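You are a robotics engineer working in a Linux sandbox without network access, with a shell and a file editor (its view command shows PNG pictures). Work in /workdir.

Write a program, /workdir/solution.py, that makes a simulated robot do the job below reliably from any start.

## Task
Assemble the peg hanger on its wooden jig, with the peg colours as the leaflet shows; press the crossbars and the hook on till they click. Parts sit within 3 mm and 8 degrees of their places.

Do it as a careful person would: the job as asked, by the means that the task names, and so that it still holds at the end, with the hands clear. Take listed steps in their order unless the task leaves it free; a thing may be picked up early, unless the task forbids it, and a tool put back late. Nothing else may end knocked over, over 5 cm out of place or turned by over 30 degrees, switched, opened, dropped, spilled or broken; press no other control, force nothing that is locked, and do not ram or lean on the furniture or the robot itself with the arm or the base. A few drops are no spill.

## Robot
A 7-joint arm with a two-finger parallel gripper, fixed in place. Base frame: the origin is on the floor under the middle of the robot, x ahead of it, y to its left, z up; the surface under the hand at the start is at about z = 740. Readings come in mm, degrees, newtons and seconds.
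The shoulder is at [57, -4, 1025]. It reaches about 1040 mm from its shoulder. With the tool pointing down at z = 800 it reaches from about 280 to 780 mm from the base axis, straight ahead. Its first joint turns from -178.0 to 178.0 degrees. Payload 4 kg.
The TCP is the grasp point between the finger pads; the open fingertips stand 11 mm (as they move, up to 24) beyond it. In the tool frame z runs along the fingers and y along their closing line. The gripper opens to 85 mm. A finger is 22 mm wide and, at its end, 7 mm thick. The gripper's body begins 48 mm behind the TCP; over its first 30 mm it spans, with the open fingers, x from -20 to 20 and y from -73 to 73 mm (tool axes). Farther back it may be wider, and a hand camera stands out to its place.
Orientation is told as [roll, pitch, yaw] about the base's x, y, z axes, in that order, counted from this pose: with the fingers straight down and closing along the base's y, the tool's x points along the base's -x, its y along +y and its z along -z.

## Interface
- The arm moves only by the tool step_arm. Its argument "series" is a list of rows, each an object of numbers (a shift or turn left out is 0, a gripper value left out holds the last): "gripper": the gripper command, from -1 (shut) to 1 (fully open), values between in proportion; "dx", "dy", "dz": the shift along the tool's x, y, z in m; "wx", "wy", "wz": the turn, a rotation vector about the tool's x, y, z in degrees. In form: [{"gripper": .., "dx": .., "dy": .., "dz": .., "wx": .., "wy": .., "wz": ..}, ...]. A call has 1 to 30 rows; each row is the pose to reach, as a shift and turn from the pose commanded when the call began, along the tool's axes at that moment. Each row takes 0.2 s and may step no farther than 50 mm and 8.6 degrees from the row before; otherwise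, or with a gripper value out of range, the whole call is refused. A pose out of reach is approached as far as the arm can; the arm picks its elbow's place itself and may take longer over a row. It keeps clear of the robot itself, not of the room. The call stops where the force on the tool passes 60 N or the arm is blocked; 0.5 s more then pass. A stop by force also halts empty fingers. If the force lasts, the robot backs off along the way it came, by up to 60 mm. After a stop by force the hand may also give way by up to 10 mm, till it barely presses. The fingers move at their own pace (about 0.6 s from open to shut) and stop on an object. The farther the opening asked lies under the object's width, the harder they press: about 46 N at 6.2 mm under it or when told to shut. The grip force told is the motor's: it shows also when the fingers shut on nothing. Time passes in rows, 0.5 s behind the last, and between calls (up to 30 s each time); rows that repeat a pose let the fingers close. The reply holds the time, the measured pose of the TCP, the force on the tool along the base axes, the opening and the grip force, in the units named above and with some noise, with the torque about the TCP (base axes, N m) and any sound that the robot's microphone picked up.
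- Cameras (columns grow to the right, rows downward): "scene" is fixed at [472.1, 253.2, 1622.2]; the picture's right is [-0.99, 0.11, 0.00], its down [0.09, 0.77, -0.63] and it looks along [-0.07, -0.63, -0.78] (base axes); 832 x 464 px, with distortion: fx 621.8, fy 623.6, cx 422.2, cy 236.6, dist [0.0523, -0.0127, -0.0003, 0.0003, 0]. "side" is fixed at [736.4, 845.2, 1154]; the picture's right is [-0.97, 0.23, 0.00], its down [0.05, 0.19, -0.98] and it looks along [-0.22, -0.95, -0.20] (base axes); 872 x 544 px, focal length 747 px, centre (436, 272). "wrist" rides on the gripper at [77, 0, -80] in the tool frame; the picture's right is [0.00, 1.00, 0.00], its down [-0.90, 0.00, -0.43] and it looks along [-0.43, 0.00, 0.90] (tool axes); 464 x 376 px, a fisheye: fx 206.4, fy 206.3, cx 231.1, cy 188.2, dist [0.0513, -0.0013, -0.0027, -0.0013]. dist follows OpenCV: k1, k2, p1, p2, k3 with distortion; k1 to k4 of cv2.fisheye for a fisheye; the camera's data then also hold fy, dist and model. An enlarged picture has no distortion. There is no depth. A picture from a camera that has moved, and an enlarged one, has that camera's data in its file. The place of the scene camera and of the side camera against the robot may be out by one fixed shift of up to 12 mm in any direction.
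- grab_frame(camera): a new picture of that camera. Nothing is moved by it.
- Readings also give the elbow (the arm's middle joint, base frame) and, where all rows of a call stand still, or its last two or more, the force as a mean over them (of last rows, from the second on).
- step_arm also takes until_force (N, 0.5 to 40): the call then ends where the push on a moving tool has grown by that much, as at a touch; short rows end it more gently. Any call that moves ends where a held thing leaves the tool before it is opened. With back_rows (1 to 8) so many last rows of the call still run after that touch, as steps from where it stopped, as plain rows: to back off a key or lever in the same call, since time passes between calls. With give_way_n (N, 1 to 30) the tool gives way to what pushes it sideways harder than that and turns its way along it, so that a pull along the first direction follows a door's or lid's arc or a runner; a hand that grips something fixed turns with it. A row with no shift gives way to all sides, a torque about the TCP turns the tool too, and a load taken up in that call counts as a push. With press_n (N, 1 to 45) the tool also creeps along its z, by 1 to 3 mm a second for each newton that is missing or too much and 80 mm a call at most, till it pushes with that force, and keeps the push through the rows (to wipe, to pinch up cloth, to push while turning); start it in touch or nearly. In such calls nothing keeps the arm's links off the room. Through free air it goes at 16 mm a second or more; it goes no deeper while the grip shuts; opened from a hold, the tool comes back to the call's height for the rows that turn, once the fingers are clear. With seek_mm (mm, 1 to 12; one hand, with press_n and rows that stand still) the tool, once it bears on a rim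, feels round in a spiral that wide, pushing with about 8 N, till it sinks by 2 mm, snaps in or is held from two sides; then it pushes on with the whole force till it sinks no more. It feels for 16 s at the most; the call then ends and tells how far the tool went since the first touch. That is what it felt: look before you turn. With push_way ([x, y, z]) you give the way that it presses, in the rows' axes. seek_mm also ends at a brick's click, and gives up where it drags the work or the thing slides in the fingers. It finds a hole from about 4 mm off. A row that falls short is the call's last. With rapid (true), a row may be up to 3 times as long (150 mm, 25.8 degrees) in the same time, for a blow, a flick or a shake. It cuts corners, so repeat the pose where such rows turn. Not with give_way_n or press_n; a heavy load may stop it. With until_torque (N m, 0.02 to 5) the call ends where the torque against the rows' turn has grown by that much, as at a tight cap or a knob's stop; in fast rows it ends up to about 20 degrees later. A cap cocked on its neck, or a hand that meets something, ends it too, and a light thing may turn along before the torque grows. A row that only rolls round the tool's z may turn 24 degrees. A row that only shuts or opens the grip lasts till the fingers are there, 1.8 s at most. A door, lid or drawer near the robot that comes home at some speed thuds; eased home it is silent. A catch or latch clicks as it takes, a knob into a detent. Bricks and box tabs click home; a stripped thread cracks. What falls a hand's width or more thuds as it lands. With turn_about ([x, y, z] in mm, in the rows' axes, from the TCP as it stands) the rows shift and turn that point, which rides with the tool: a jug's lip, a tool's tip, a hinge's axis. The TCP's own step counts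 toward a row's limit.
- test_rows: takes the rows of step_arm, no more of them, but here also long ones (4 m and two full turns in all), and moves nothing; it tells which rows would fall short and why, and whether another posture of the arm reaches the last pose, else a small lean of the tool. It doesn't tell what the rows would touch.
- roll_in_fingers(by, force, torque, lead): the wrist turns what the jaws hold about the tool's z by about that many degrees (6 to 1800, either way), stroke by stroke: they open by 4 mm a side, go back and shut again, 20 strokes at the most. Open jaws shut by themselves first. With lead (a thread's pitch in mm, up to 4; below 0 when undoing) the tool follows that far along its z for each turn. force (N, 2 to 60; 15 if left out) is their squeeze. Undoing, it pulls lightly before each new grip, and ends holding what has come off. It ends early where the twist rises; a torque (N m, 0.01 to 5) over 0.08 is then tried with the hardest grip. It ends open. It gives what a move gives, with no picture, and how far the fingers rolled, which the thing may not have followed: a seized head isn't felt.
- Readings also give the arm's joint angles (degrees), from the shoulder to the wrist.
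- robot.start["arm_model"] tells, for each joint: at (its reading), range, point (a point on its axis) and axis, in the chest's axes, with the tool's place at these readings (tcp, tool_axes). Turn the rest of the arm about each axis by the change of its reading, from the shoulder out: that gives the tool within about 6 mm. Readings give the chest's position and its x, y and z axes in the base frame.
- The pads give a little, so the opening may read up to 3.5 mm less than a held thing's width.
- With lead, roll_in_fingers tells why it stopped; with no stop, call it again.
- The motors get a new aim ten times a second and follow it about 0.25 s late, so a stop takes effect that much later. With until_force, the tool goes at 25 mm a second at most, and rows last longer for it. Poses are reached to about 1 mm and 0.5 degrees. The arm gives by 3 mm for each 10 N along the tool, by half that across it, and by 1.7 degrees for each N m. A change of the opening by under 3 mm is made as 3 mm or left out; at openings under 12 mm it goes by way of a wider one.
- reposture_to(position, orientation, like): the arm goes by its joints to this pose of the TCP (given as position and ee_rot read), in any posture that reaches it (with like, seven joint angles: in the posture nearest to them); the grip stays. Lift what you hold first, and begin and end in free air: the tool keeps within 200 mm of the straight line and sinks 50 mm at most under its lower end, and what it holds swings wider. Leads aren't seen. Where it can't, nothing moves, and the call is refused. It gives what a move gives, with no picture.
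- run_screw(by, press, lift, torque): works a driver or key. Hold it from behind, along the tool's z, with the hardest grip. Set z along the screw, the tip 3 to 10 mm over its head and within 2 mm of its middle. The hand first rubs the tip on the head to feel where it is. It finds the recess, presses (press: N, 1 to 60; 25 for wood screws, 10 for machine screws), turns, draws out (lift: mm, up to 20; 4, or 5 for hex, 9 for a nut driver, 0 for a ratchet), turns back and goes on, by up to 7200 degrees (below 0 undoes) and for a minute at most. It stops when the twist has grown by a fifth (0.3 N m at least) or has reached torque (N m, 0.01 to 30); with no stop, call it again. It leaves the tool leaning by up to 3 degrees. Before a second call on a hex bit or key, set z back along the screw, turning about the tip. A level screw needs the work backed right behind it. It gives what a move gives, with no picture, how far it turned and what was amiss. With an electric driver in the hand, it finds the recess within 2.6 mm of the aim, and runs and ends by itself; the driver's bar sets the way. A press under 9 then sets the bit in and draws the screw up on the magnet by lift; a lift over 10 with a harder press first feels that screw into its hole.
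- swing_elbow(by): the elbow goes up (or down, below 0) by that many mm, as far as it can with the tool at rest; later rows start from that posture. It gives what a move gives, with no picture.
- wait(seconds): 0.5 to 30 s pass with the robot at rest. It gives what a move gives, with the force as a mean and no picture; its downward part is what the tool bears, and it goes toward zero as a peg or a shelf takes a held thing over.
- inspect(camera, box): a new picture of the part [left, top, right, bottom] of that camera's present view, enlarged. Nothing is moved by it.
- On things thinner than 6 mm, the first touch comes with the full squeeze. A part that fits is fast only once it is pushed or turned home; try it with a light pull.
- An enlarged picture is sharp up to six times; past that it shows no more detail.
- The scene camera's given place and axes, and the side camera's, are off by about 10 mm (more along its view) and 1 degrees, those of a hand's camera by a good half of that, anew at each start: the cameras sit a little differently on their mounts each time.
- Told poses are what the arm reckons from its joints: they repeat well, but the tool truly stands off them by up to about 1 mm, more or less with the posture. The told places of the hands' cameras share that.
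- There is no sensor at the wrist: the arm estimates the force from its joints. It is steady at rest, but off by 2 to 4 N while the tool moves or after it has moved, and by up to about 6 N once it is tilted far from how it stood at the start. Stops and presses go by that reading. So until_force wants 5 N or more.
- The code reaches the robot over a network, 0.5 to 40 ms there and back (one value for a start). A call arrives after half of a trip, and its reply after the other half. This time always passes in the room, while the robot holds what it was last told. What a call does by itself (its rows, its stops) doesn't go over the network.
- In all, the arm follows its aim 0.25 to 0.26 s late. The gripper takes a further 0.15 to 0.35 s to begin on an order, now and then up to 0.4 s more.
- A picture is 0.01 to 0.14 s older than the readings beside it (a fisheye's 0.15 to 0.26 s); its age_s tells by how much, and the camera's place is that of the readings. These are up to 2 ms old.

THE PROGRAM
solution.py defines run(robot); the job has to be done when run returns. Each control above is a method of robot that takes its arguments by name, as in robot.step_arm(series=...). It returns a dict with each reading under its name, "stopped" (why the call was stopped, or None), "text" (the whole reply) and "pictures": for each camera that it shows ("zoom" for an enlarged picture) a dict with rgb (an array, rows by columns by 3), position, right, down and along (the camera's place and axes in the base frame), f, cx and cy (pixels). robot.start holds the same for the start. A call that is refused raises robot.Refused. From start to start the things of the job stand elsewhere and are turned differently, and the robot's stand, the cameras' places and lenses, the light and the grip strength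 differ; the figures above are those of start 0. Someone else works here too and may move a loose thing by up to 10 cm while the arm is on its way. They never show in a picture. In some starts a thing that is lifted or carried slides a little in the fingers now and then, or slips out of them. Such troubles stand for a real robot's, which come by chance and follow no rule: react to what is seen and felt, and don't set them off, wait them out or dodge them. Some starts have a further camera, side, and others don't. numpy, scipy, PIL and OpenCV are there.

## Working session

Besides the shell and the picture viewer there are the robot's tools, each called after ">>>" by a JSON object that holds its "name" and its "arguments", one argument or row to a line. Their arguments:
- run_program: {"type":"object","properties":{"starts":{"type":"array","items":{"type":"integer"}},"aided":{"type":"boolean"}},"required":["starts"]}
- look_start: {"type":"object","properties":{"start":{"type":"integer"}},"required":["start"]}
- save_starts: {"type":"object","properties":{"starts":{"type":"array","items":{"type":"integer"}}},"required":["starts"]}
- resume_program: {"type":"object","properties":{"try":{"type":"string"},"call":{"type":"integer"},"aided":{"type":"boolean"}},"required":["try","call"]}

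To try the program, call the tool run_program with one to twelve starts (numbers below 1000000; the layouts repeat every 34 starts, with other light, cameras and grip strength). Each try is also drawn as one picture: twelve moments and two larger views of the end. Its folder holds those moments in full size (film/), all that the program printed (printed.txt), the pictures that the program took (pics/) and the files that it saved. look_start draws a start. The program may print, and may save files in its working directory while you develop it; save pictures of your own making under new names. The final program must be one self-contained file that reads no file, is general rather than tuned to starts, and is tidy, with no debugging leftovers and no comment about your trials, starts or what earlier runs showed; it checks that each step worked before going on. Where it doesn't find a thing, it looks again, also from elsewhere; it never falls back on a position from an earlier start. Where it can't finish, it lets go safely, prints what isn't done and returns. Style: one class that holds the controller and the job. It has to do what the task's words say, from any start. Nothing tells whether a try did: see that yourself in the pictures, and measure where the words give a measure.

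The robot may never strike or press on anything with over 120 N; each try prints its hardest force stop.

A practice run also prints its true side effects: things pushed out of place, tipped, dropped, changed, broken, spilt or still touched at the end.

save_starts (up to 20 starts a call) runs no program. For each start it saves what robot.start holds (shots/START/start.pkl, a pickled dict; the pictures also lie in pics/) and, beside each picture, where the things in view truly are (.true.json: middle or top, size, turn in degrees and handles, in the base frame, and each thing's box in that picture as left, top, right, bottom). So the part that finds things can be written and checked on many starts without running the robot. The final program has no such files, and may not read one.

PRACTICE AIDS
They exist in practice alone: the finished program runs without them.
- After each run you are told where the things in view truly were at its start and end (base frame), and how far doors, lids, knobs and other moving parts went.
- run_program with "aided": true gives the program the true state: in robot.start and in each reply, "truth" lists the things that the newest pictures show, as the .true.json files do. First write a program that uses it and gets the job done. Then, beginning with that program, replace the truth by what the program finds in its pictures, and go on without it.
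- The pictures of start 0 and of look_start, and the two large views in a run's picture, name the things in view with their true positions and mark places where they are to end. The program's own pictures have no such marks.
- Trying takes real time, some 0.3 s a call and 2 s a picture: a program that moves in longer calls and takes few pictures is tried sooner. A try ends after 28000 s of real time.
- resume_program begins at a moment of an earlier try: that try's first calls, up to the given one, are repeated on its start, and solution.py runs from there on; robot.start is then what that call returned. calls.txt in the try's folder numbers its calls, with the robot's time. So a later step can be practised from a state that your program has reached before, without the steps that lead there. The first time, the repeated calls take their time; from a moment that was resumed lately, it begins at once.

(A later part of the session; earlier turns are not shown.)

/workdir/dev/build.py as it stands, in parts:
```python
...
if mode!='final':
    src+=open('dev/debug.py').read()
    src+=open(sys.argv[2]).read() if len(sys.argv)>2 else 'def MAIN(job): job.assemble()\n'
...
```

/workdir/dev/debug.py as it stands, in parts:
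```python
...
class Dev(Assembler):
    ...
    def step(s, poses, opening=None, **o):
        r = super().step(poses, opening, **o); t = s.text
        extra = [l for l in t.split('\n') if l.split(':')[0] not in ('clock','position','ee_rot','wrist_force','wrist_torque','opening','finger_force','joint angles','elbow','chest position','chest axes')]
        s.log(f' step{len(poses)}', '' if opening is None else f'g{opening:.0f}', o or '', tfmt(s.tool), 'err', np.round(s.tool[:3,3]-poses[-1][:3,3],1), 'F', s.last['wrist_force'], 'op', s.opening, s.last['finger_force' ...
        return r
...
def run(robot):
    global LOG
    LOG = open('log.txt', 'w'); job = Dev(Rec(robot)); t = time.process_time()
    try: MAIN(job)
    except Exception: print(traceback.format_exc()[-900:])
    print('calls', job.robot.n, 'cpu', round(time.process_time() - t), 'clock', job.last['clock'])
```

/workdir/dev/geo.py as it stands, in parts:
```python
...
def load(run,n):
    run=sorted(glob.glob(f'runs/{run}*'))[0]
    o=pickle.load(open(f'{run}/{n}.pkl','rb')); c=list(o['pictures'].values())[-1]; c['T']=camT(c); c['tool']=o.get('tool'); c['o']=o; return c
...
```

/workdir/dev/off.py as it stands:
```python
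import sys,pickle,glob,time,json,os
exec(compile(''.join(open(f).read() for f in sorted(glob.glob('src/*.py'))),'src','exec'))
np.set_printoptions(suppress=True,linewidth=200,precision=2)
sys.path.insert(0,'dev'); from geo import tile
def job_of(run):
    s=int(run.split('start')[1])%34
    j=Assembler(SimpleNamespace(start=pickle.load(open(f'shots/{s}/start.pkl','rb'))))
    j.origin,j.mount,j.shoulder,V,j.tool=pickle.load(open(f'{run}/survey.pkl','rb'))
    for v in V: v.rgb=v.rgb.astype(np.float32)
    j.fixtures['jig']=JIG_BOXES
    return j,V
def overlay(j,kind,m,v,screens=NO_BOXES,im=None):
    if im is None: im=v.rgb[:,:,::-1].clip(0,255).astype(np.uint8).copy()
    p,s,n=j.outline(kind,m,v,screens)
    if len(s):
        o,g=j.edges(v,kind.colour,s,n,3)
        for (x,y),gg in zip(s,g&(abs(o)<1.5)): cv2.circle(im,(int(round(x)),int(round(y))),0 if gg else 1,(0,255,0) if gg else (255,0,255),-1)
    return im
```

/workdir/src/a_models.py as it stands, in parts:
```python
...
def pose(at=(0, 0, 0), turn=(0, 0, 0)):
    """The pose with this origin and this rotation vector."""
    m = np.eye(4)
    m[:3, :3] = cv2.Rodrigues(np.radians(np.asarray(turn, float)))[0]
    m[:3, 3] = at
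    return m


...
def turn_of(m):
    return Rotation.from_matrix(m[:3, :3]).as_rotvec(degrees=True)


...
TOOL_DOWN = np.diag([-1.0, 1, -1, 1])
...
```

```bash
cd /workdir; wc -l src/*; python - <<'E'
s=open('dev/debug.py').read()
s=s.replace("'chest position','chest axes')]","'chest position','chest axes','mean force',\"joints allow a turn about the tool's z of\")]")
s=s.replace("traceback.format_exc()[-900:]","' < '.join(f'{f.name}:{f.lineno}' for f in traceback.extract_tb(sys.exc_info()[2])[:1:-1]), repr(sys.exc_info()[1])")
s=s.replace("np.round(s.tool[:3,3]-poses[-1][:3,3],1), 'F', s.last['wrist_force'], 'op', s.opening, s.last['finger_force'], 't', s.last['clock'], r","np.round(s.tool[:3,3]-poses[-1][:3,3],1), round(norm(turn_of(inv(s.tool)@poses[-1])),1), 'F', np.round(s.last['wrist_force']).astype(int), 'op', s.opening, r")
open('dev/debug.py','w').write(s)
E
sed -n '/^#3[5-9]/,$p' runs/013_start0/log.txt | sed -E "s/\['mean force[^']*', //; s/\"joints allow[^\"]*\"//; s/ t [0-9.]+ / /; s/ +/ /g; s/psi //; s/lean //; s/\{'until_force': 8\}/U/" | cut -c1-170 | head -130
```

```text
  349 src/a_models.py
  155 src/b_move.py
  212 src/c_see.py
  205 src/d_survey.py
   77 src/e_plan.py
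  178 src/f_handle.py
    4 src/z_end.py
 1180 total
#35 step9 g85 [-80.7 -23.1 129.1] 90 35 err [-0.2 0.3 -0.8] F [-0.3, 0.3, 0.0] op 85.1 0.0 ]
#37 step15 g26 [373. -85.5 96.8] 127 0 err [-0. -0.3 0.8] F [0.4, -1.2, 0.2] op 26.7 0.0 ]
#38 fit16 spine v1 sup 0.94 [372.5 -85.5 0. ][ 0. -0. 126.5] d [-0.5 -0.3 -0. ] [-0. -0. -0.2]
#39 step2 [371.8 -86.1 91.3] 126 0 err [-0.7 -0.6 0.3] F [0.1, 1.2, 1.3] op 26.7 0.1 []
#40 step2 [373.1 -85.1 91.4] 126 0 err [0.6 0.4 0.4] F [-0.1, 1.1, 1.0] op 26.7 0.1 []
#41 step2 [372.2 -85.8 90.4] 127 0 err [-0.3 -0.3 -0.6] F [0.7, 1.5, 1.3] op 26.7 0.0 []
#42 step2 [373.2 -85.2 91.5] 126 0 err [0.7 0.3 0.5] F [0.6, -0.1, 0.5] op 26.7 0.0 []
#43 step13 U [372.6 -85.3 33.7] 126 0 err [ 0.1 0.1 -0.3] F [1.0, -1.0, 0.0] op 26.7 0.0 []
#44 step2 [372.6 -85.5 31.9] 127 0 err [ 0.1 0. -0.1] F [1.5, -0.7, 1.0] op 26.7 0.1 []
#45 step2 [371.6 -86.2 31.8] 126 0 err [-0.9 -0.7 -0.2] F [0.7, 0.7, 0.2] op 26.7 0.1 []
#46 step2 [373. -85.1 33. ] 126 0 err [0.5 0.4 1. ] F [1.1, 0.8, -1.0] op 26.7 0.0 []
#47 step2 [371.8 -85.6 31.1] 127 0 err [-0.8 -0.1 -0.9] F [0.6, 0.4, -0.4] op 26.7 0.0 []
#48 step5 U [372.7 -85.1 26.6] 126 0 err [0.2 0.4 0.6] F [1.2, -0.6, -0.5] op 26.7 0.1 []
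#49 step2 [373. -85.6 25.8] 127 0 err [ 0.5 -0.1 -0.2] F [1.6, -0.9, 0.5] op 26.7 0.0 []
#50 step2 [372.8 -85.6 26. ] 126 0 err [ 0.3 -0.1 -0. ] F [1.1, 1.1, 0.5] op 26.7 0.0 []
#51 step2 [372.8 -85.6 26. ] 127 0 err [ 0.3 -0.1 -0. ] F [0.1, 1.0, -0.5] op 26.7 0.0 []
#52 step2 [372.2 -85.6 26. ] 126 0 err [-0.3 -0.1 -0. ] F [0.8, -0.4, 0.0] op 26.7 0.1 []
#53 step4 g0 [372.1 -85.6 25.9] 126 0 err [-0.1 0.1 -0.1] F [0.8, -0.3, 0.0] op 15.8 46.3 ]
#54 step4 [371.8 -85.6 65.8] 126 0 err [-0.4 -0.1 -0.1] F [1.4, -0.6, -0.4] op 15.8 46.2 []
#56 step30 [ -0.5 -0.5 114. ] 0 0 err [-0.7 -0.6 0.1] F [1.6, -0.4, -0.2] op 15.8 45.9 ]
#57 step2 [ 0.1 0.4 114.1] -0 0 err [-0.1 0.3 0.2] F [1.1, -0.3, -0.6] op 15.8 45.8 []
#58 step2 [ 0.1 0.6 114. ] -0 0 err [-0.1 0.5 0.1] F [1.2, -0.3, -0.6] op 15.8 45.5 []
#59 step2 [ 0.6 -0.4 113.8] 0 0 err [ 0.4 -0.5 -0.1] F [0.6, -0.3, -1.1] op 15.8 45.7 []
#60 step2 [ 0.6 0.1 113.6] -0 1 err [ 0.4 -0. -0.3] F [0.7, -1.1, -0.8] op 15.8 45.8 []
#61 fit17 spine v1 sup 0.85 [ 0.6 0.3 25.9][ -0.2 179.6 -0.5] d [ 0.5 0.3 -0. ] [-0. -0.4 0.4]
#62 fit18 jig v1 sup 0.78 [-0.2 -0.2 0. ][0. 0.1 0. ] d [-0.2 -0.2 0. ] [0. 0.1 0. ]
#63 step2 [ 0.7 -0.6 107.1] -0 0 err [ 0.1 -0.3 0.2] F [0.7, -0.4, 0.4] op 15.8 46.0 []
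#64 step2 [ 0.3 0.1 106.9] 0 1 err [-0.4 0.4 0. ] F [-0.1, -0.7, -0.3] op 15.8 46.0 []
#65 step2 [ 0.8 -1. 107. ] 0 1 err [ 0.1 -0.6 0.1] F [0.2, -0.4, -0.3] op 15.8 45.8 []
#66 step2 [ 0.3 -0.1 106.8] 0 0 err [-0.4 0.3 -0.1] F [1.4, 0.3, 0.0] op 15.8 46.2 []
#67 step8 U [ 1.2 0.1 98.7] 0 1 err [ 0.5 0.4 -0.2] F [1.6, -1.8, -0.7] op 15.8 45.4 []
#68 step2 U [ 0.7 -0.6 97.4] 0 1 err [-0. -0.2 -0.5] F [0.3, -1.1, 0.0] op 15.8 46.1 []
#69 step4 U [ 0.6 -0.4 95.8] -0 0 err [-0.1 0. 1.4] F [0.0, -1.3, 0.9] op 15.8 45.9 []
#70 step4 g24 [ 0.5 -0.5 94.8] -0 0 err [-0.1 -0.1 -1. ] F [0.9, -1.5, -0.2] op 23.8 0.0 ]
#71 step2 [ 0.3 -0.2 106.7] -0 0 err [-0.2 0.3 -0.1] F [1.2, -2.3, -1.4] op 23.8 0.0 []
#72 step4 [ 0.8 -0.4 164.9] -0 0 err [ 0.4 -0.3 0.2] F [0.8, -2.0, -1.2] op 23.8 0.0 []
#73 fit19 spine v1 sup 0.94 [ 0.1 -0. 68.8][ 0. -0.2 -0.2] d [ 0. -0. -1.2] [ 0. -0.2 -0.2]
#74 step17 g29 [268. -16.5 95.3] 90 0 err [-0.2 0.4 -0.6] F [1.5, -0.3, 0.4] op 28.7 0.0 ]
#75 fit20 crossbar v1 sup 0.96 [267.9 -17.4 -0. ][-0. 0. 90.] d [-0.3 -0.5 0. ] [-0. 0. -0.]
#76 step2 [268.1 -16.4 90.6] 90 0 err [ 0.2 1. -0.3] F [0.9, -1.0, -0.6] op 28.7 0.1 []
#77 step2 [267.2 -18.1 90.7] 90 0 err [-0.7 -0.7 -0.2] F [1.5, 0.3, -1.0] op 28.7 0.0 []
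#78 step2 [268.3 -17.4 91. ] 90 0 err [0.4 0. 0.1] F [1.3, -0.4, -0.6] op 28.7 0.2 []
#79 step2 [268.1 -17.8 91.7] 90 0 err [ 0.2 -0.5 0.8] F [0.5, -1.3, -1.0] op 28.7 0.1 []
#80 step13 U [267.6 -16.7 33.2] 90 0 err [-0.3 0.7 -0.7] F [1.2, -1.0, 1.1] op 28.7 0.1 []
#81 step2 [268.1 -17.7 32.1] 90 0 err [ 0.2 -0.3 0.2] F [-0.1, -2.6, -0.5] op 28.7 0.1 []
#82 step2 [268.2 -17.6 32.3] 90 0 err [ 0.3 -0.2 0.4] F [-0.5, -1.4, -1.4] op 28.7 0.1 []
#83 step2 [267.4 -16.8 31.4] 90 0 err [-0.5 0.6 -0.5] F [-0.2, -1.3, -1.7] op 28.7 0.0 []
#84 step2 [267.9 -17.9 32.5] 90 1 err [ 0. -0.5 0.6] F [-1.3, 0.2, -2.0] op 28.7 0.1 []
#85 step6 U [267.9 -17.5 25.7] 90 0 err [-0. -0.1 -0.2] F [0.3, -1.3, 1.2] op 28.7 0.1 []
#86 step2 [267.8 -17.4 25.7] 90 0 err [-0. 0. -0.2] F [0.4, -0.6, 0.1] op 28.7 0.1 []
#87 step2 [267.8 -17.4 25.7] 90 0 err [-0. 0. -0.2] F [0.4, -0.6, 0.0] op 28.7 0.1 []
#88 step2 [268.3 -17.2 25.5] 90 0 err [ 0.4 0.2 -0.4] F [-0.5, -0.5, 0.0] op 28.7 0.0 []
#89 step2 [267.4 -17.5 26.9] 90 0 err [-0.5 -0.1 1. ] F [-0.2, -0.4, -2.0] op 28.7 0.1 []
#90 step4 g0 [267.4 -17.5 26.9] 90 0 err [0. 0. 0.] F [-0.3, -0.5, -1.7] op 18.8 45.8 ]
#91 step4 [267.4 -17.4 66.6] 90 0 err [-0.1 0.1 -0.3] F [1.1, 0.1, -2.7] op 18.8 45.9 []
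#92 step12 [ 75.6 -0.6 136. ] 90 0 err [ 0.5 -0.5 0.1] F [0.5, -0.5, 0.6] op 18.8 46.1 ]
#93 step2 [ 74.1 -0.4 135.8] 90 0 err [-0.9 -0.2 -0.1] F [0.5, -0.3, -0.3] op 18.8 46.0 []
#94 step2 [ 75.9 -0.2 135.7] 90 0 err [ 0.9 -0. -0.2] F [1.0, -0.6, -1.0] op 18.8 45.7 []
#95 step2 [ 74.4 0.1 135.7] 90 0 err [-0.7 0.2 -0.2] F [1.1, -0.1, -1.4] op 18.8 46.3 []
#96 step2 [ 75.2 -0. 135.9] 90 1 err [ 0.2 0.1 -0. ] F [0.0, 0.0, -2.1] op 18.8 46.2 []
#97 fit21 crossbar v1 sup 0.77 [-0.3 0.1 26.5][ 0.1 179.8 0.2] d [-0.2 0.1 -0.4] [ 0. -0.1 0.1]
#98 fit22 spine v1 sup 0.91 [-0.1 -0.1 70. ][ 0. 0. -0.3] d [-0.1 -0.1 -0. ] [ 0. 0. -0.3]
#99 step2 [ 75.6 -1.1 128.6] 90 0 err [ 0.5 -0.4 0.1] F [1.2, 0.1, -1.2] op 18.8 46.2 []
#100 step2 [ 74.9 -0.3 128.9] 89 0 err [-0.2 0.4 0.4] F [2.1, 0.6, -1.4] op 18.8 46.2 []
#101 step2 [ 75.4 -0.6 128.4] 90 0 err [ 0.2 0.1 -0.1] F [0.0, -0.3, -1.2] op 18.8 46.1 []
#102 step2 [ 75.1 -1.1 128.5] 90 0 err [ 0. -0.4 0. ] F [0.1, -0.4, -1.7] op 18.8 45.4 []
#103 step8 U [ 74.3 -0.9 119.9] 90 0 err [-0.8 -0.3 -0.6] F [-0.6, 2.1, -0.1] op 18.8 45.8 []
#104 step2 U [ 76. -0.4 116.4] 90 0 err [0.9 0.3 0.9] F [0.0, 1.1, 1.4] op 18.8 46.0 []
#105 step11 U [ 75.2 -1. 108.2] 89 0 err [ 0.1 -0.3 3.2] F [-1.4, 1.2, 6.5] op 18.8 45.5 []
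#106 step3 [ 75.2 -1. 108.1] 89 0 err [-0. -0. 2.4] F [-2.6, 2.6, 11.5] op 18.8 46.1 []
#107 step3 [ 75.1 -0.9 108. ] 89 0 err [-0.1 0.1 2.4] F [-3.5, 3.4, 14.8] op 18.8 45.7 []
#108 step3 [ 74.9 -0.8 106.9] 89 1 err [-0.3 0.1 1.4] F [-5.1, 4.7, 18.0] op 18.8 46.1 [, 'heard: snap']
#109 step3 [ 74.9 -0.8 106.8] 89 1 err [-0. -0. 2.4] F [-5.1, 5.4, 21.4] op 18.8 45.5 []
#110 step3 [ 74.9 -0.7 106.8] 89 1 err [0.1 0.1 2.5] F [-6.9, 6.5, 26.0] op 18.8 45.9 []
#111 step3 [ 74.9 -0.7 106.7] 89 1 err [-0. -0. 2.4] F [-8.2, 7.3, 29.8] op 18.8 45.8 []
#112 step3 [ 74.9 -0.7 106.7] 89 1 err [0. 0. 2.5] F [-9.1, 8.5, 35.0] op 18.8 45.7 []
#113 step3 [ 74.9 -0.8 106.6] 89 1 err [-0.1 -0.1 2.4] F [-9.8, 9.1, 38.0] op 18.8 45.3 []
#114 step3 [ 74.9 -1.4 105. ] 89 1 err [ 0. -0.6 0.9] F [-8.8, 8.5, 38.7] op 18.8 45.4 []
#115 step3 [ 74.9 -1.8 103.3] 89 1 err [ 0. -0.4 0.8] F [-8.3, 7.0, 40.0] op 18.8 45.6 []
#116 step3 [ 74.8 -1.9 103.3] 89 1 err [-0.1 -0.1 2.5] F [-9.4, 8.1, 44.1] op 18.8 45.4 []
#117 step3 [ 74.8 -1.9 103.3] 89 1 err [0. 0. 2.5] F [-10.5, 9.2, 49.3] op 18.8 45.6 []
#118 step3 [ 74.8 -1.9 103.3] 89 1 err [0. 0. 2.5] F [-11.3, 10.1, 52.5] op 18.8 45.8 []
#119 step3 [ 74.8 -1.9 103.3] 89 1 err [0. 0. 2.5] F [-12.5, 11.3, 57.7] op 18.8 46.2 []
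#120 step2 [ 74.7 -1.9 103.2] 89 1 err [ -0.1 -0.1 -30.2] F [-1.2, 0.6, 7.7] op 18.8 45.7 fell short [, 'heard: pop']
#121 step4 g27 [ 74.7 -1.9 103.3] 89 1 err [0. 0. 0.1] F [-0.5, -0.5, 1.0] op 27.1 0.1 , 'heard: snap']
#122 step2 [ 74.4 -1.2 112.4] 89 1 err [-0.3 0.6 -2.9] F [-1.1, -0.8, -1.0] op 27.1 0.0 []
#123 step2 [ 75.5 -1.7 114.2] 89 1 err [ 0.8 0.1 -1.1] F [-1.9, 0.0, -2.3] op 27.1 0.1 []
#124 step2 [ 73.8 -1.6 115.5] 89 1 err [-0.9 0.2 0.2] F [-0.1, -0.5, -2.1] op 27.1 0.0 []
#125 step4 [ 74. -1.6 174.1] 89 0 err [ 0.2 -0.7 0.6] F [0.6, 0.7, -3.4] op 27.1 0.0 []
#126 step3 g10 [ 75.1 -0.3 181.5] 90 0 err [ 0.1 -0.3 -0.6] F [0.3, -1.1, -1.5] op 10.6 0.1 ]
#127 step2 [ 75.2 -0.3 182.6] 90 0 err [ 0.2 -0.3 0.5] F [1.0, -0.1, -1.7] op 10.6 0.2 []
#128 step2 [ 74.6 0.6 181.4] 90 0 err [-0.4 0.6 -0.7] F [0.7, -1.5, 0.0] op 10.6 0.0 []
#129 step2 [ 75.1 -0.3 182.7] 90 0 err [ 0.1 -0.3 0.6] F [0.5, -1.1, -1.5] op 10.6 0.2 []
#130 step2 [ 75.1 -0.3 181.3] 90 0 err [ 0.1 -0.3 -0.8] F [-0.6, -0.8, -1.1] op 10.6 0.0 []
#131 step13 U [ 74.9 1.2 124.2] 90 0 err [-0.1 1.2 0.1] F [-1.3, -0.5, 0.6] op 10.6 0.1 []
#132 step12 U [ 75. -0.2 111.7] 90 0 err [-0. -0.2 2.6] F [1.0, 0.1, 4.5] op 10.6 0.1 []
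#133 step3 [ 74.9 -0.3 111.6] 90 0 err [-0.1 -0.1 2.4] F [0.2, 0.7, 7.9] op 10.6 0.1 []
#134 step3 [ 74.9 -0.3 111.6] 90 0 err [0. 0. 2.5] F [-0.9, 2.0, 12.8] op 9.9 0.0 []
#135 step3 [ 74.9 -0.3 111.6] 90 0 err [0. 0. 2.5] F [-1.7, 2.8, 16.3] op 9.9 0.0 []
#136 step3 [ 74.9 -0.3 111.6] 90 0 err [0. 0. 2.5] F [-2.9, 4.0, 21.2] op 10.6 0.0 []
#137 step3 [ 74.9 -0.3 111.6] 90 0 err [0. 0. 2.5] F [-3.6, 4.8, 24.6] op 10.6 0.1 []
#138 step3 [ 74.9 -0.4 111.6] 90 0 err [ 0. -0.1 2.5] F [-4.8, 6.8, 29.5] op 10.6 0.1 []
#139 step3 [ 75. -0.4 111.6] 90 0 err [0.1 0.1 2.5] F [-5.6, 7.7, 32.6] op 10.6 0.2 []
#140 step3 [ 75. -0.4 111.5] 90 0 err [-0. -0. 2.4] F [-6.8, 8.9, 37.7] op 10.6 0.1 []
#141 step3 [ 75. -0.4 111.5] 90 0 err [0. 0. 2.5] F [-7.5, 9.7, 40.9] op 10.6 0.7 []
#142 step3 [ 75.1 -0.4 111.5] 90 0 err [ 0.1 -0.1 2.5] F [-8.7, 10.9, 45.9] op 10.6 1.1 []
#143 step3 [ 75.1 -0.4 111.5] 90 0 err [0. 0. 2.5] F [-9.5, 11.8, 49.1] op 10.6 0.9 []
#144 step3 [ 75.1 -0.4 111.5] 90 0 err [0.1 0.1 2.5] F [-10.7, 13.0, 54.1] op 10.6 1.6 []
#145 step3 [ 75.1 -0.4 111.5] 90 0 err [0. 0. 2.5] F [-11.4, 13.8, 57.4] op 10.6 1.8 []
#146 step2 [ 75. -0.5 111.6] 90 0 err [ -0.1 -0.1 -32.2] F [0.5, 1.5, 4.4] op 10.6 0.0 fell short []
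#147 step5 [ 74.5 0.3 179.8] 90 0 err [-0.5 0.3 -2.3] F [-0.4, 0.0, -2.1] op 10.6 0.2 []
#148 step2 [ 75.3 0.1 182.1] 90 0 err [0.3 0.1 0. ] F [0.2, 0.6, -2.3] op 10.6 0.1 []
#149 fit23 crossbar v1 sup 0.96 [74.8 -0.4 80.9][-0.4 0.4 89.3] d [-0.2 -0.4 0.9] [-0.5 -0. -0.7]
```

```bash
cd /workdir; cat >> dev/off.py <<'E'
def records(run):
    out=[]
    with open(f'{run}/rec.pkl','rb') as f:
        while True:
            try: out.append(pickle.load(f))
            except EOFError: return out
def toolpose(t):
    m=pose(t['position']); m[:3,:3]=Rotation.from_euler('xyz',t['ee_rot'],degrees=True).as_matrix(); return m@TOOL_DOWN
E
python - <<'E'
exec(open('dev/off.py').read())
R=records('runs/013_start0'); cmd=toolpose(R[0][2]); prev=np.array(R[0][2]['joint angles'])
for k,(n,kw,o) in enumerate(R):
    if n!='step_arm': continue
    r=kw['series'][-1]; d=np.array([r['dx'],r['dy'],r['dz']])*1000
    cmd=cmd@pose(d,[r['wx'],r['wy'],r['wz']]); m=toolpose(o)
    if 54<k<105: print(k,len(kw['series']),(cmd[:3,:3]@d).round(1),'e',(m[:3,3]-cmd[:3,3]).round(1),turn_of(m@inv(cmd)).round(1),'dj',(np.array(o['joint angles'])-prev).round(1),o['clock'])
    prev=np.array(o['joint angles'])
print(R[105][2]['text']); print(R[69][2]['text'][-200:])
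E
```

```text
55 20 [-113.2  280.5  109.9] e [-0.2  0.3 -0.5] [ 0.1 -0.  -0.1] dj [ -9.4 -25.8  22.9  40.4 -12.7  -8.2 -61.3] 79.5
56 10 [-78.9  -8.8 -61.8] e [-0.3 -0.4 -0.5] [0.1 0.  0.2] dj [ -5.1   4.    4.2   7.8  -6.6  -8.2 -12.4] 82.0
57 2 [ 0.1  0.9 -0.1] e [-0.6 -0.2 -0.3] [ 0.   0.1 -0. ] dj [ 0.2 -0.1  0.1  0.2 -0.1  0.  -0.5] 82.9
58 2 [ 0.3 -0.2 -0.2] e [-1.   0.1 -0.2] [-0.1  0.2 -0.3] dj [0. 0. 0. 0. 0. 0. 0.] 83.8
59 2 [ 0.4 -0.3 -0.1] e [-0.4  0.  -0.3] [-0.1  0.2  0.1] dj [ 0.   0.1 -0.2 -0.2  0.1  0.   0.3] 84.7
60 2 [-0.6  0.   0.1] e [-0.   0.3 -0.6] [-0.2 -0.   0.1] dj [-0.1 -0.2  0.   0.4 -0.2 -0.3  0. ] 85.6
63 2 [ 0.3 -0.3 -6.7] e [ 0.2  0.1 -0.4] [ 0.1 -0.1 -0.2] dj [ 0.1  0.9 -0.1 -0.2  0.  -0.2 -0.2] 86.7
64 2 [-0.2  0.1 -0.2] e [-0.4  0.2 -0.3] [-0.1 -0.  -0.1] dj [ 0.3 -0.3  0.1  0.6  0.2 -0.8  0.4] 87.6
65 2 [ 0.6 -0.1 -0. ] e [ 0.2 -0.1 -0.2] [-0.3 -0.   0. ] dj [ 0.   0.1  0.  -0.2  0.   0.1 -0.1] 88.5
66 2 [-0.5  0.3 -0.1] e [-0.3 -0.2 -0.3] [-0.  -0.1  0.2] dj [-0.4  0.1 -0.2 -0.3 -0.1  0.6  0.2] 89.4
67 8 [ 0.4  0.  -7.9] e [-0.2  0.5 -0.5] [-0.2 -0.1  0.2] dj [ 0.3  0.4 -0.2  1.  -0.4 -1.8  0.1] 91.5
68 2 [-0.  -0.7 -0.8] e [-0.1  0.3 -1. ] [-0.4 -0.1  0.2] dj [-0.1  0.2 -0.1 -0.1  0.   0.   0.1] 92.4
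69 4 [-0.1  0.2 -3. ] e [-0.1  0.3  0.5] [-0.  -0.2 -0.1] dj [-0.5  0.3 -0.2 -0.4 -0.4  0.5 -0.1] 93.7
70 4 [-0.  0.  0.] e [-0.1  0.1 -0.5] [-0.  -0.2 -0.1] dj [ 0.   0.   0.   0.1  0.  -0.1  0.1] 95.5
71 2 [ 0.  0. 12.] e [-0.5  0.1 -0.6] [-0.  -0.2 -0.1] dj [ 0.2 -0.9  0.4 -0.6  0.6  1.3 -0.5] 96.4
72 4 [ 0.2  0.1 58. ] e [-0.2  0.2 -0.4] [-0.  -0.2 -0.1] dj [ 0.7 -4.   1.9 -4.2  3.   7.5 -2.5] 97.7
74 17 [-178.7  199.9  -67.8] e [ 0.1 -0.1 -0.6] [-0.1  0.2 -0.1] dj [ 13.9   7.2 -22.4  -8.4  12.9  -6.4  52.6] 102.2
76 2 [ 0.6 -0.7 -4.4] e [-0.5  0.6 -0.9] [-0.2 -0.   0. ] dj [-0.1  0.  -0.3  1.  -0.3 -1.4  0.3] 103.2
77 2 [ 0.5 -0.8  0.3] e [-0.4 -0.3 -1.1] [-0.3 -0.3  0.1] dj [-0.2  0.1  0.1 -0.4  0.1  0.2  0.1] 104.1
78 2 [-0.1  1.   0.2] e [-0.2 -0.  -1. ] [-0.3  0.1  0.2] dj [ 0.2  0.3  0.1 -0.6  0.1  0.8 -0.4] 105.0
79 2 [-0.3 -0.3 -0.1] e [ 0.3 -0.2 -0.3] [-0.1  0.1 -0. ] dj [-0.4 -0.1 -0.2  0.1 -0.3 -0.1  0.1] 105.9
80 13 [ -0.4  -0.  -57.8] e [-0.6 -0.  -1. ] [-0.3  0.2 -0.2] dj [ 0.   4.4 -0.9  2.8 -0.9 -7.3  0.7] 109.0
81 2 [ 0.7 -0.3 -1.3] e [-0.2 -0.1 -0.8] [-0.   0.2  0. ] dj [-0.5  0.2 -0.4 -0.5 -0.2  0.4  0.7] 110.0
82 2 [-0.4  0.1 -0.2] e [ 0.2 -0.  -0.4] [-0.2  0.2 -0.2] dj [ 0.5 -0.1  0.4  0.3  0.2 -0.3 -0.8] 110.9
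83 2 [-0.4 -0.1 -0.4] e [-0.6  0.1 -0.9] [0.1 0.2 0.1] dj [-0.5  0.1 -0.5  0.  -0.2  0.   0.8] 111.8
84 2 [ 0.7 -0.1  0.5] e [-0.2 -0.2 -0.4] [-0.2 -0.2 -0.1] dj [ 0.4 -0.4  0.3  0.7  0.  -0.9 -0.5] 112.7
85 6 [-0.4  0.4 -6.6] e [-0.1 -0.4 -0.6] [ 0.  -0.2  0.2] dj [-0.5  0.9 -0.4 -0.7 -0.1  0.4  0.6] 114.4
86 2 [-0.1  0.1  0.2] e [-0.2 -0.4 -0.8] [-0.2 -0.1 -0. ] dj [ 0.5 -0.1  0.4  0.3  0.1 -0.4 -0.8] 115.3
87 2 [0.  0.  0.2] e [-0.2 -0.4 -1. ] [-0.4 -0.  -0.3] dj [0. 0. 0. 0. 0. 0. 0.] 116.2
88 2 [ 0.  -0.   0.2] e [-0.1  0.  -1.5] [-0.1 -0.   0. ] dj [-0.4  0.1 -0.4 -0.3 -0.1  0.4  0.7] 117.2
89 2 [-0.2 -0.4  0.4] e [-0.3 -0.4 -0.5] [-0.3 -0.  -0.1] dj [ 0.3 -0.1  0.3  0.2  0.1 -0.2 -0.5] 118.1
90 4 [0. 0. 0.] e [-0.3 -0.4 -0.5] [-0.3 -0.  -0.1] dj [ 0.  -0.1  0.   0.   0.   0.   0. ] 120.0
91 4 [ 0.  -0.2 40. ] e [-0.4 -0.2 -0.8] [-0.3 -0.  -0.1] dj [ 0.2 -3.2  0.7 -1.3  1.   4.5 -0.7] 121.3
92 12 [-148.2 -124.    68.9] e [ 0.1  0.3 -0.3] [-0.2 -0.1 -0.1] dj [-17.3 -11.4   0.5   9.3   2.6   1.8  18.4] 124.2
93 2 [-0.7  0.  -0.1] e [-0.4 -0.5 -0.4] [-0.1 -0.2 -0.1] dj [-0.1  0.   0.   0.1  0.  -0.1  0.2] 125.2
94 2 [0.5 0.8 0.1] e [ 0.3  0.1 -0.6] [-0.1 -0.3 -0. ] dj [ 0.2  0.   0.   0.   0.   0.  -0.2] 126.1
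95 2 [-0.6 -0.6  0.2] e [-0.4 -0.2 -0.8] [-0.  -0.4 -0. ] dj [-0.2  0.   0.   0.1  0.   0.   0.2] 127.0
96 2 [0.7 0.3 0.2] e [-0.4  0.  -0.8] [-0.4  0.1  0. ] dj [ 0.7  0.   0.4 -0.1  0.6  0.1 -0.7] 127.9
99 2 [ 0.5 -0.5 -7.4] e [ 0.2  0.  -0.7] [-0.2  0.1  0.2] dj [-0.6  0.6 -0.5  0.3 -0.7 -1.   0.6] 128.9
100 2 [-0.6 -0.  -0.1] e [-0.2  0.1 -0.3] [-0.1  0.  -0.1] dj [ 0.  -0.1  0.1  0.2 -0.1 -0.1 -0.3] 129.8
101 2 [ 0.4 -0.1 -0.4] e [-0.1  0.4 -0.3] [-0.3  0.1  0.1] dj [ 0.2 -0.1  0.   0.3  0.2 -0.4  0.1] 130.8
102 2 [-0.1 -0.2  0.1] e [ 0.2  0.1 -0.3] [-0.4  0.1  0.2] dj [ 0.   0.1  0.  -0.2  0.   0.1  0. ] 131.7
103 8 [-0.3  0.4 -8. ] e [-0.2 -0.7 -0.9] [-0.1  0.1  0.2] dj [-0.6  0.8 -0.4  0.1 -0.5 -0.5  0.5] 133.8
104 2 [ 0.4  0.7 -4.4] e [0.2 0.1 0. ] [-0.3  0.1  0.3] dj [ 0.6  0.   0.2  0.8  0.2 -1.2 -0.4] 134.7
clock: 137.4
position: [449.6, -378.1, 848.9]
ee_rot: [0.2, 0.3, 134.1]
wrist_force: [-1.4, 1.2, 6.5]
wrist_torque: [0.07, 0.1, 0.11]
opening: 18.8
finger_force: 45.5
joint angles: [-34.0, 42.7, 17.7, 82.9, -14.1, 56.2, 9.2]
elbow: [294.9, -165.0, 1333.1]
joints allow a turn about the tool's z of: [220.0, -220.0]
chest position: [0.2, 0.1, 1024.6]
chest axes: [[1.0, 0.0, 0.0001], [0.0, 1.0, -0.0001], [-0.0001, 0.0001, 1.0]]
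.2, -59.1]
elbow: [326.1, -168.0, 1305.1]
joints allow a turn about the tool's z of: [130.0, -300.0]
chest position: [0.3, -0.0, 1024.6]
chest axes: [[1.0, 0.0, 0.0], [0.0, 1.0, 0.0], [0.0, 0.0, 1.0]]
```

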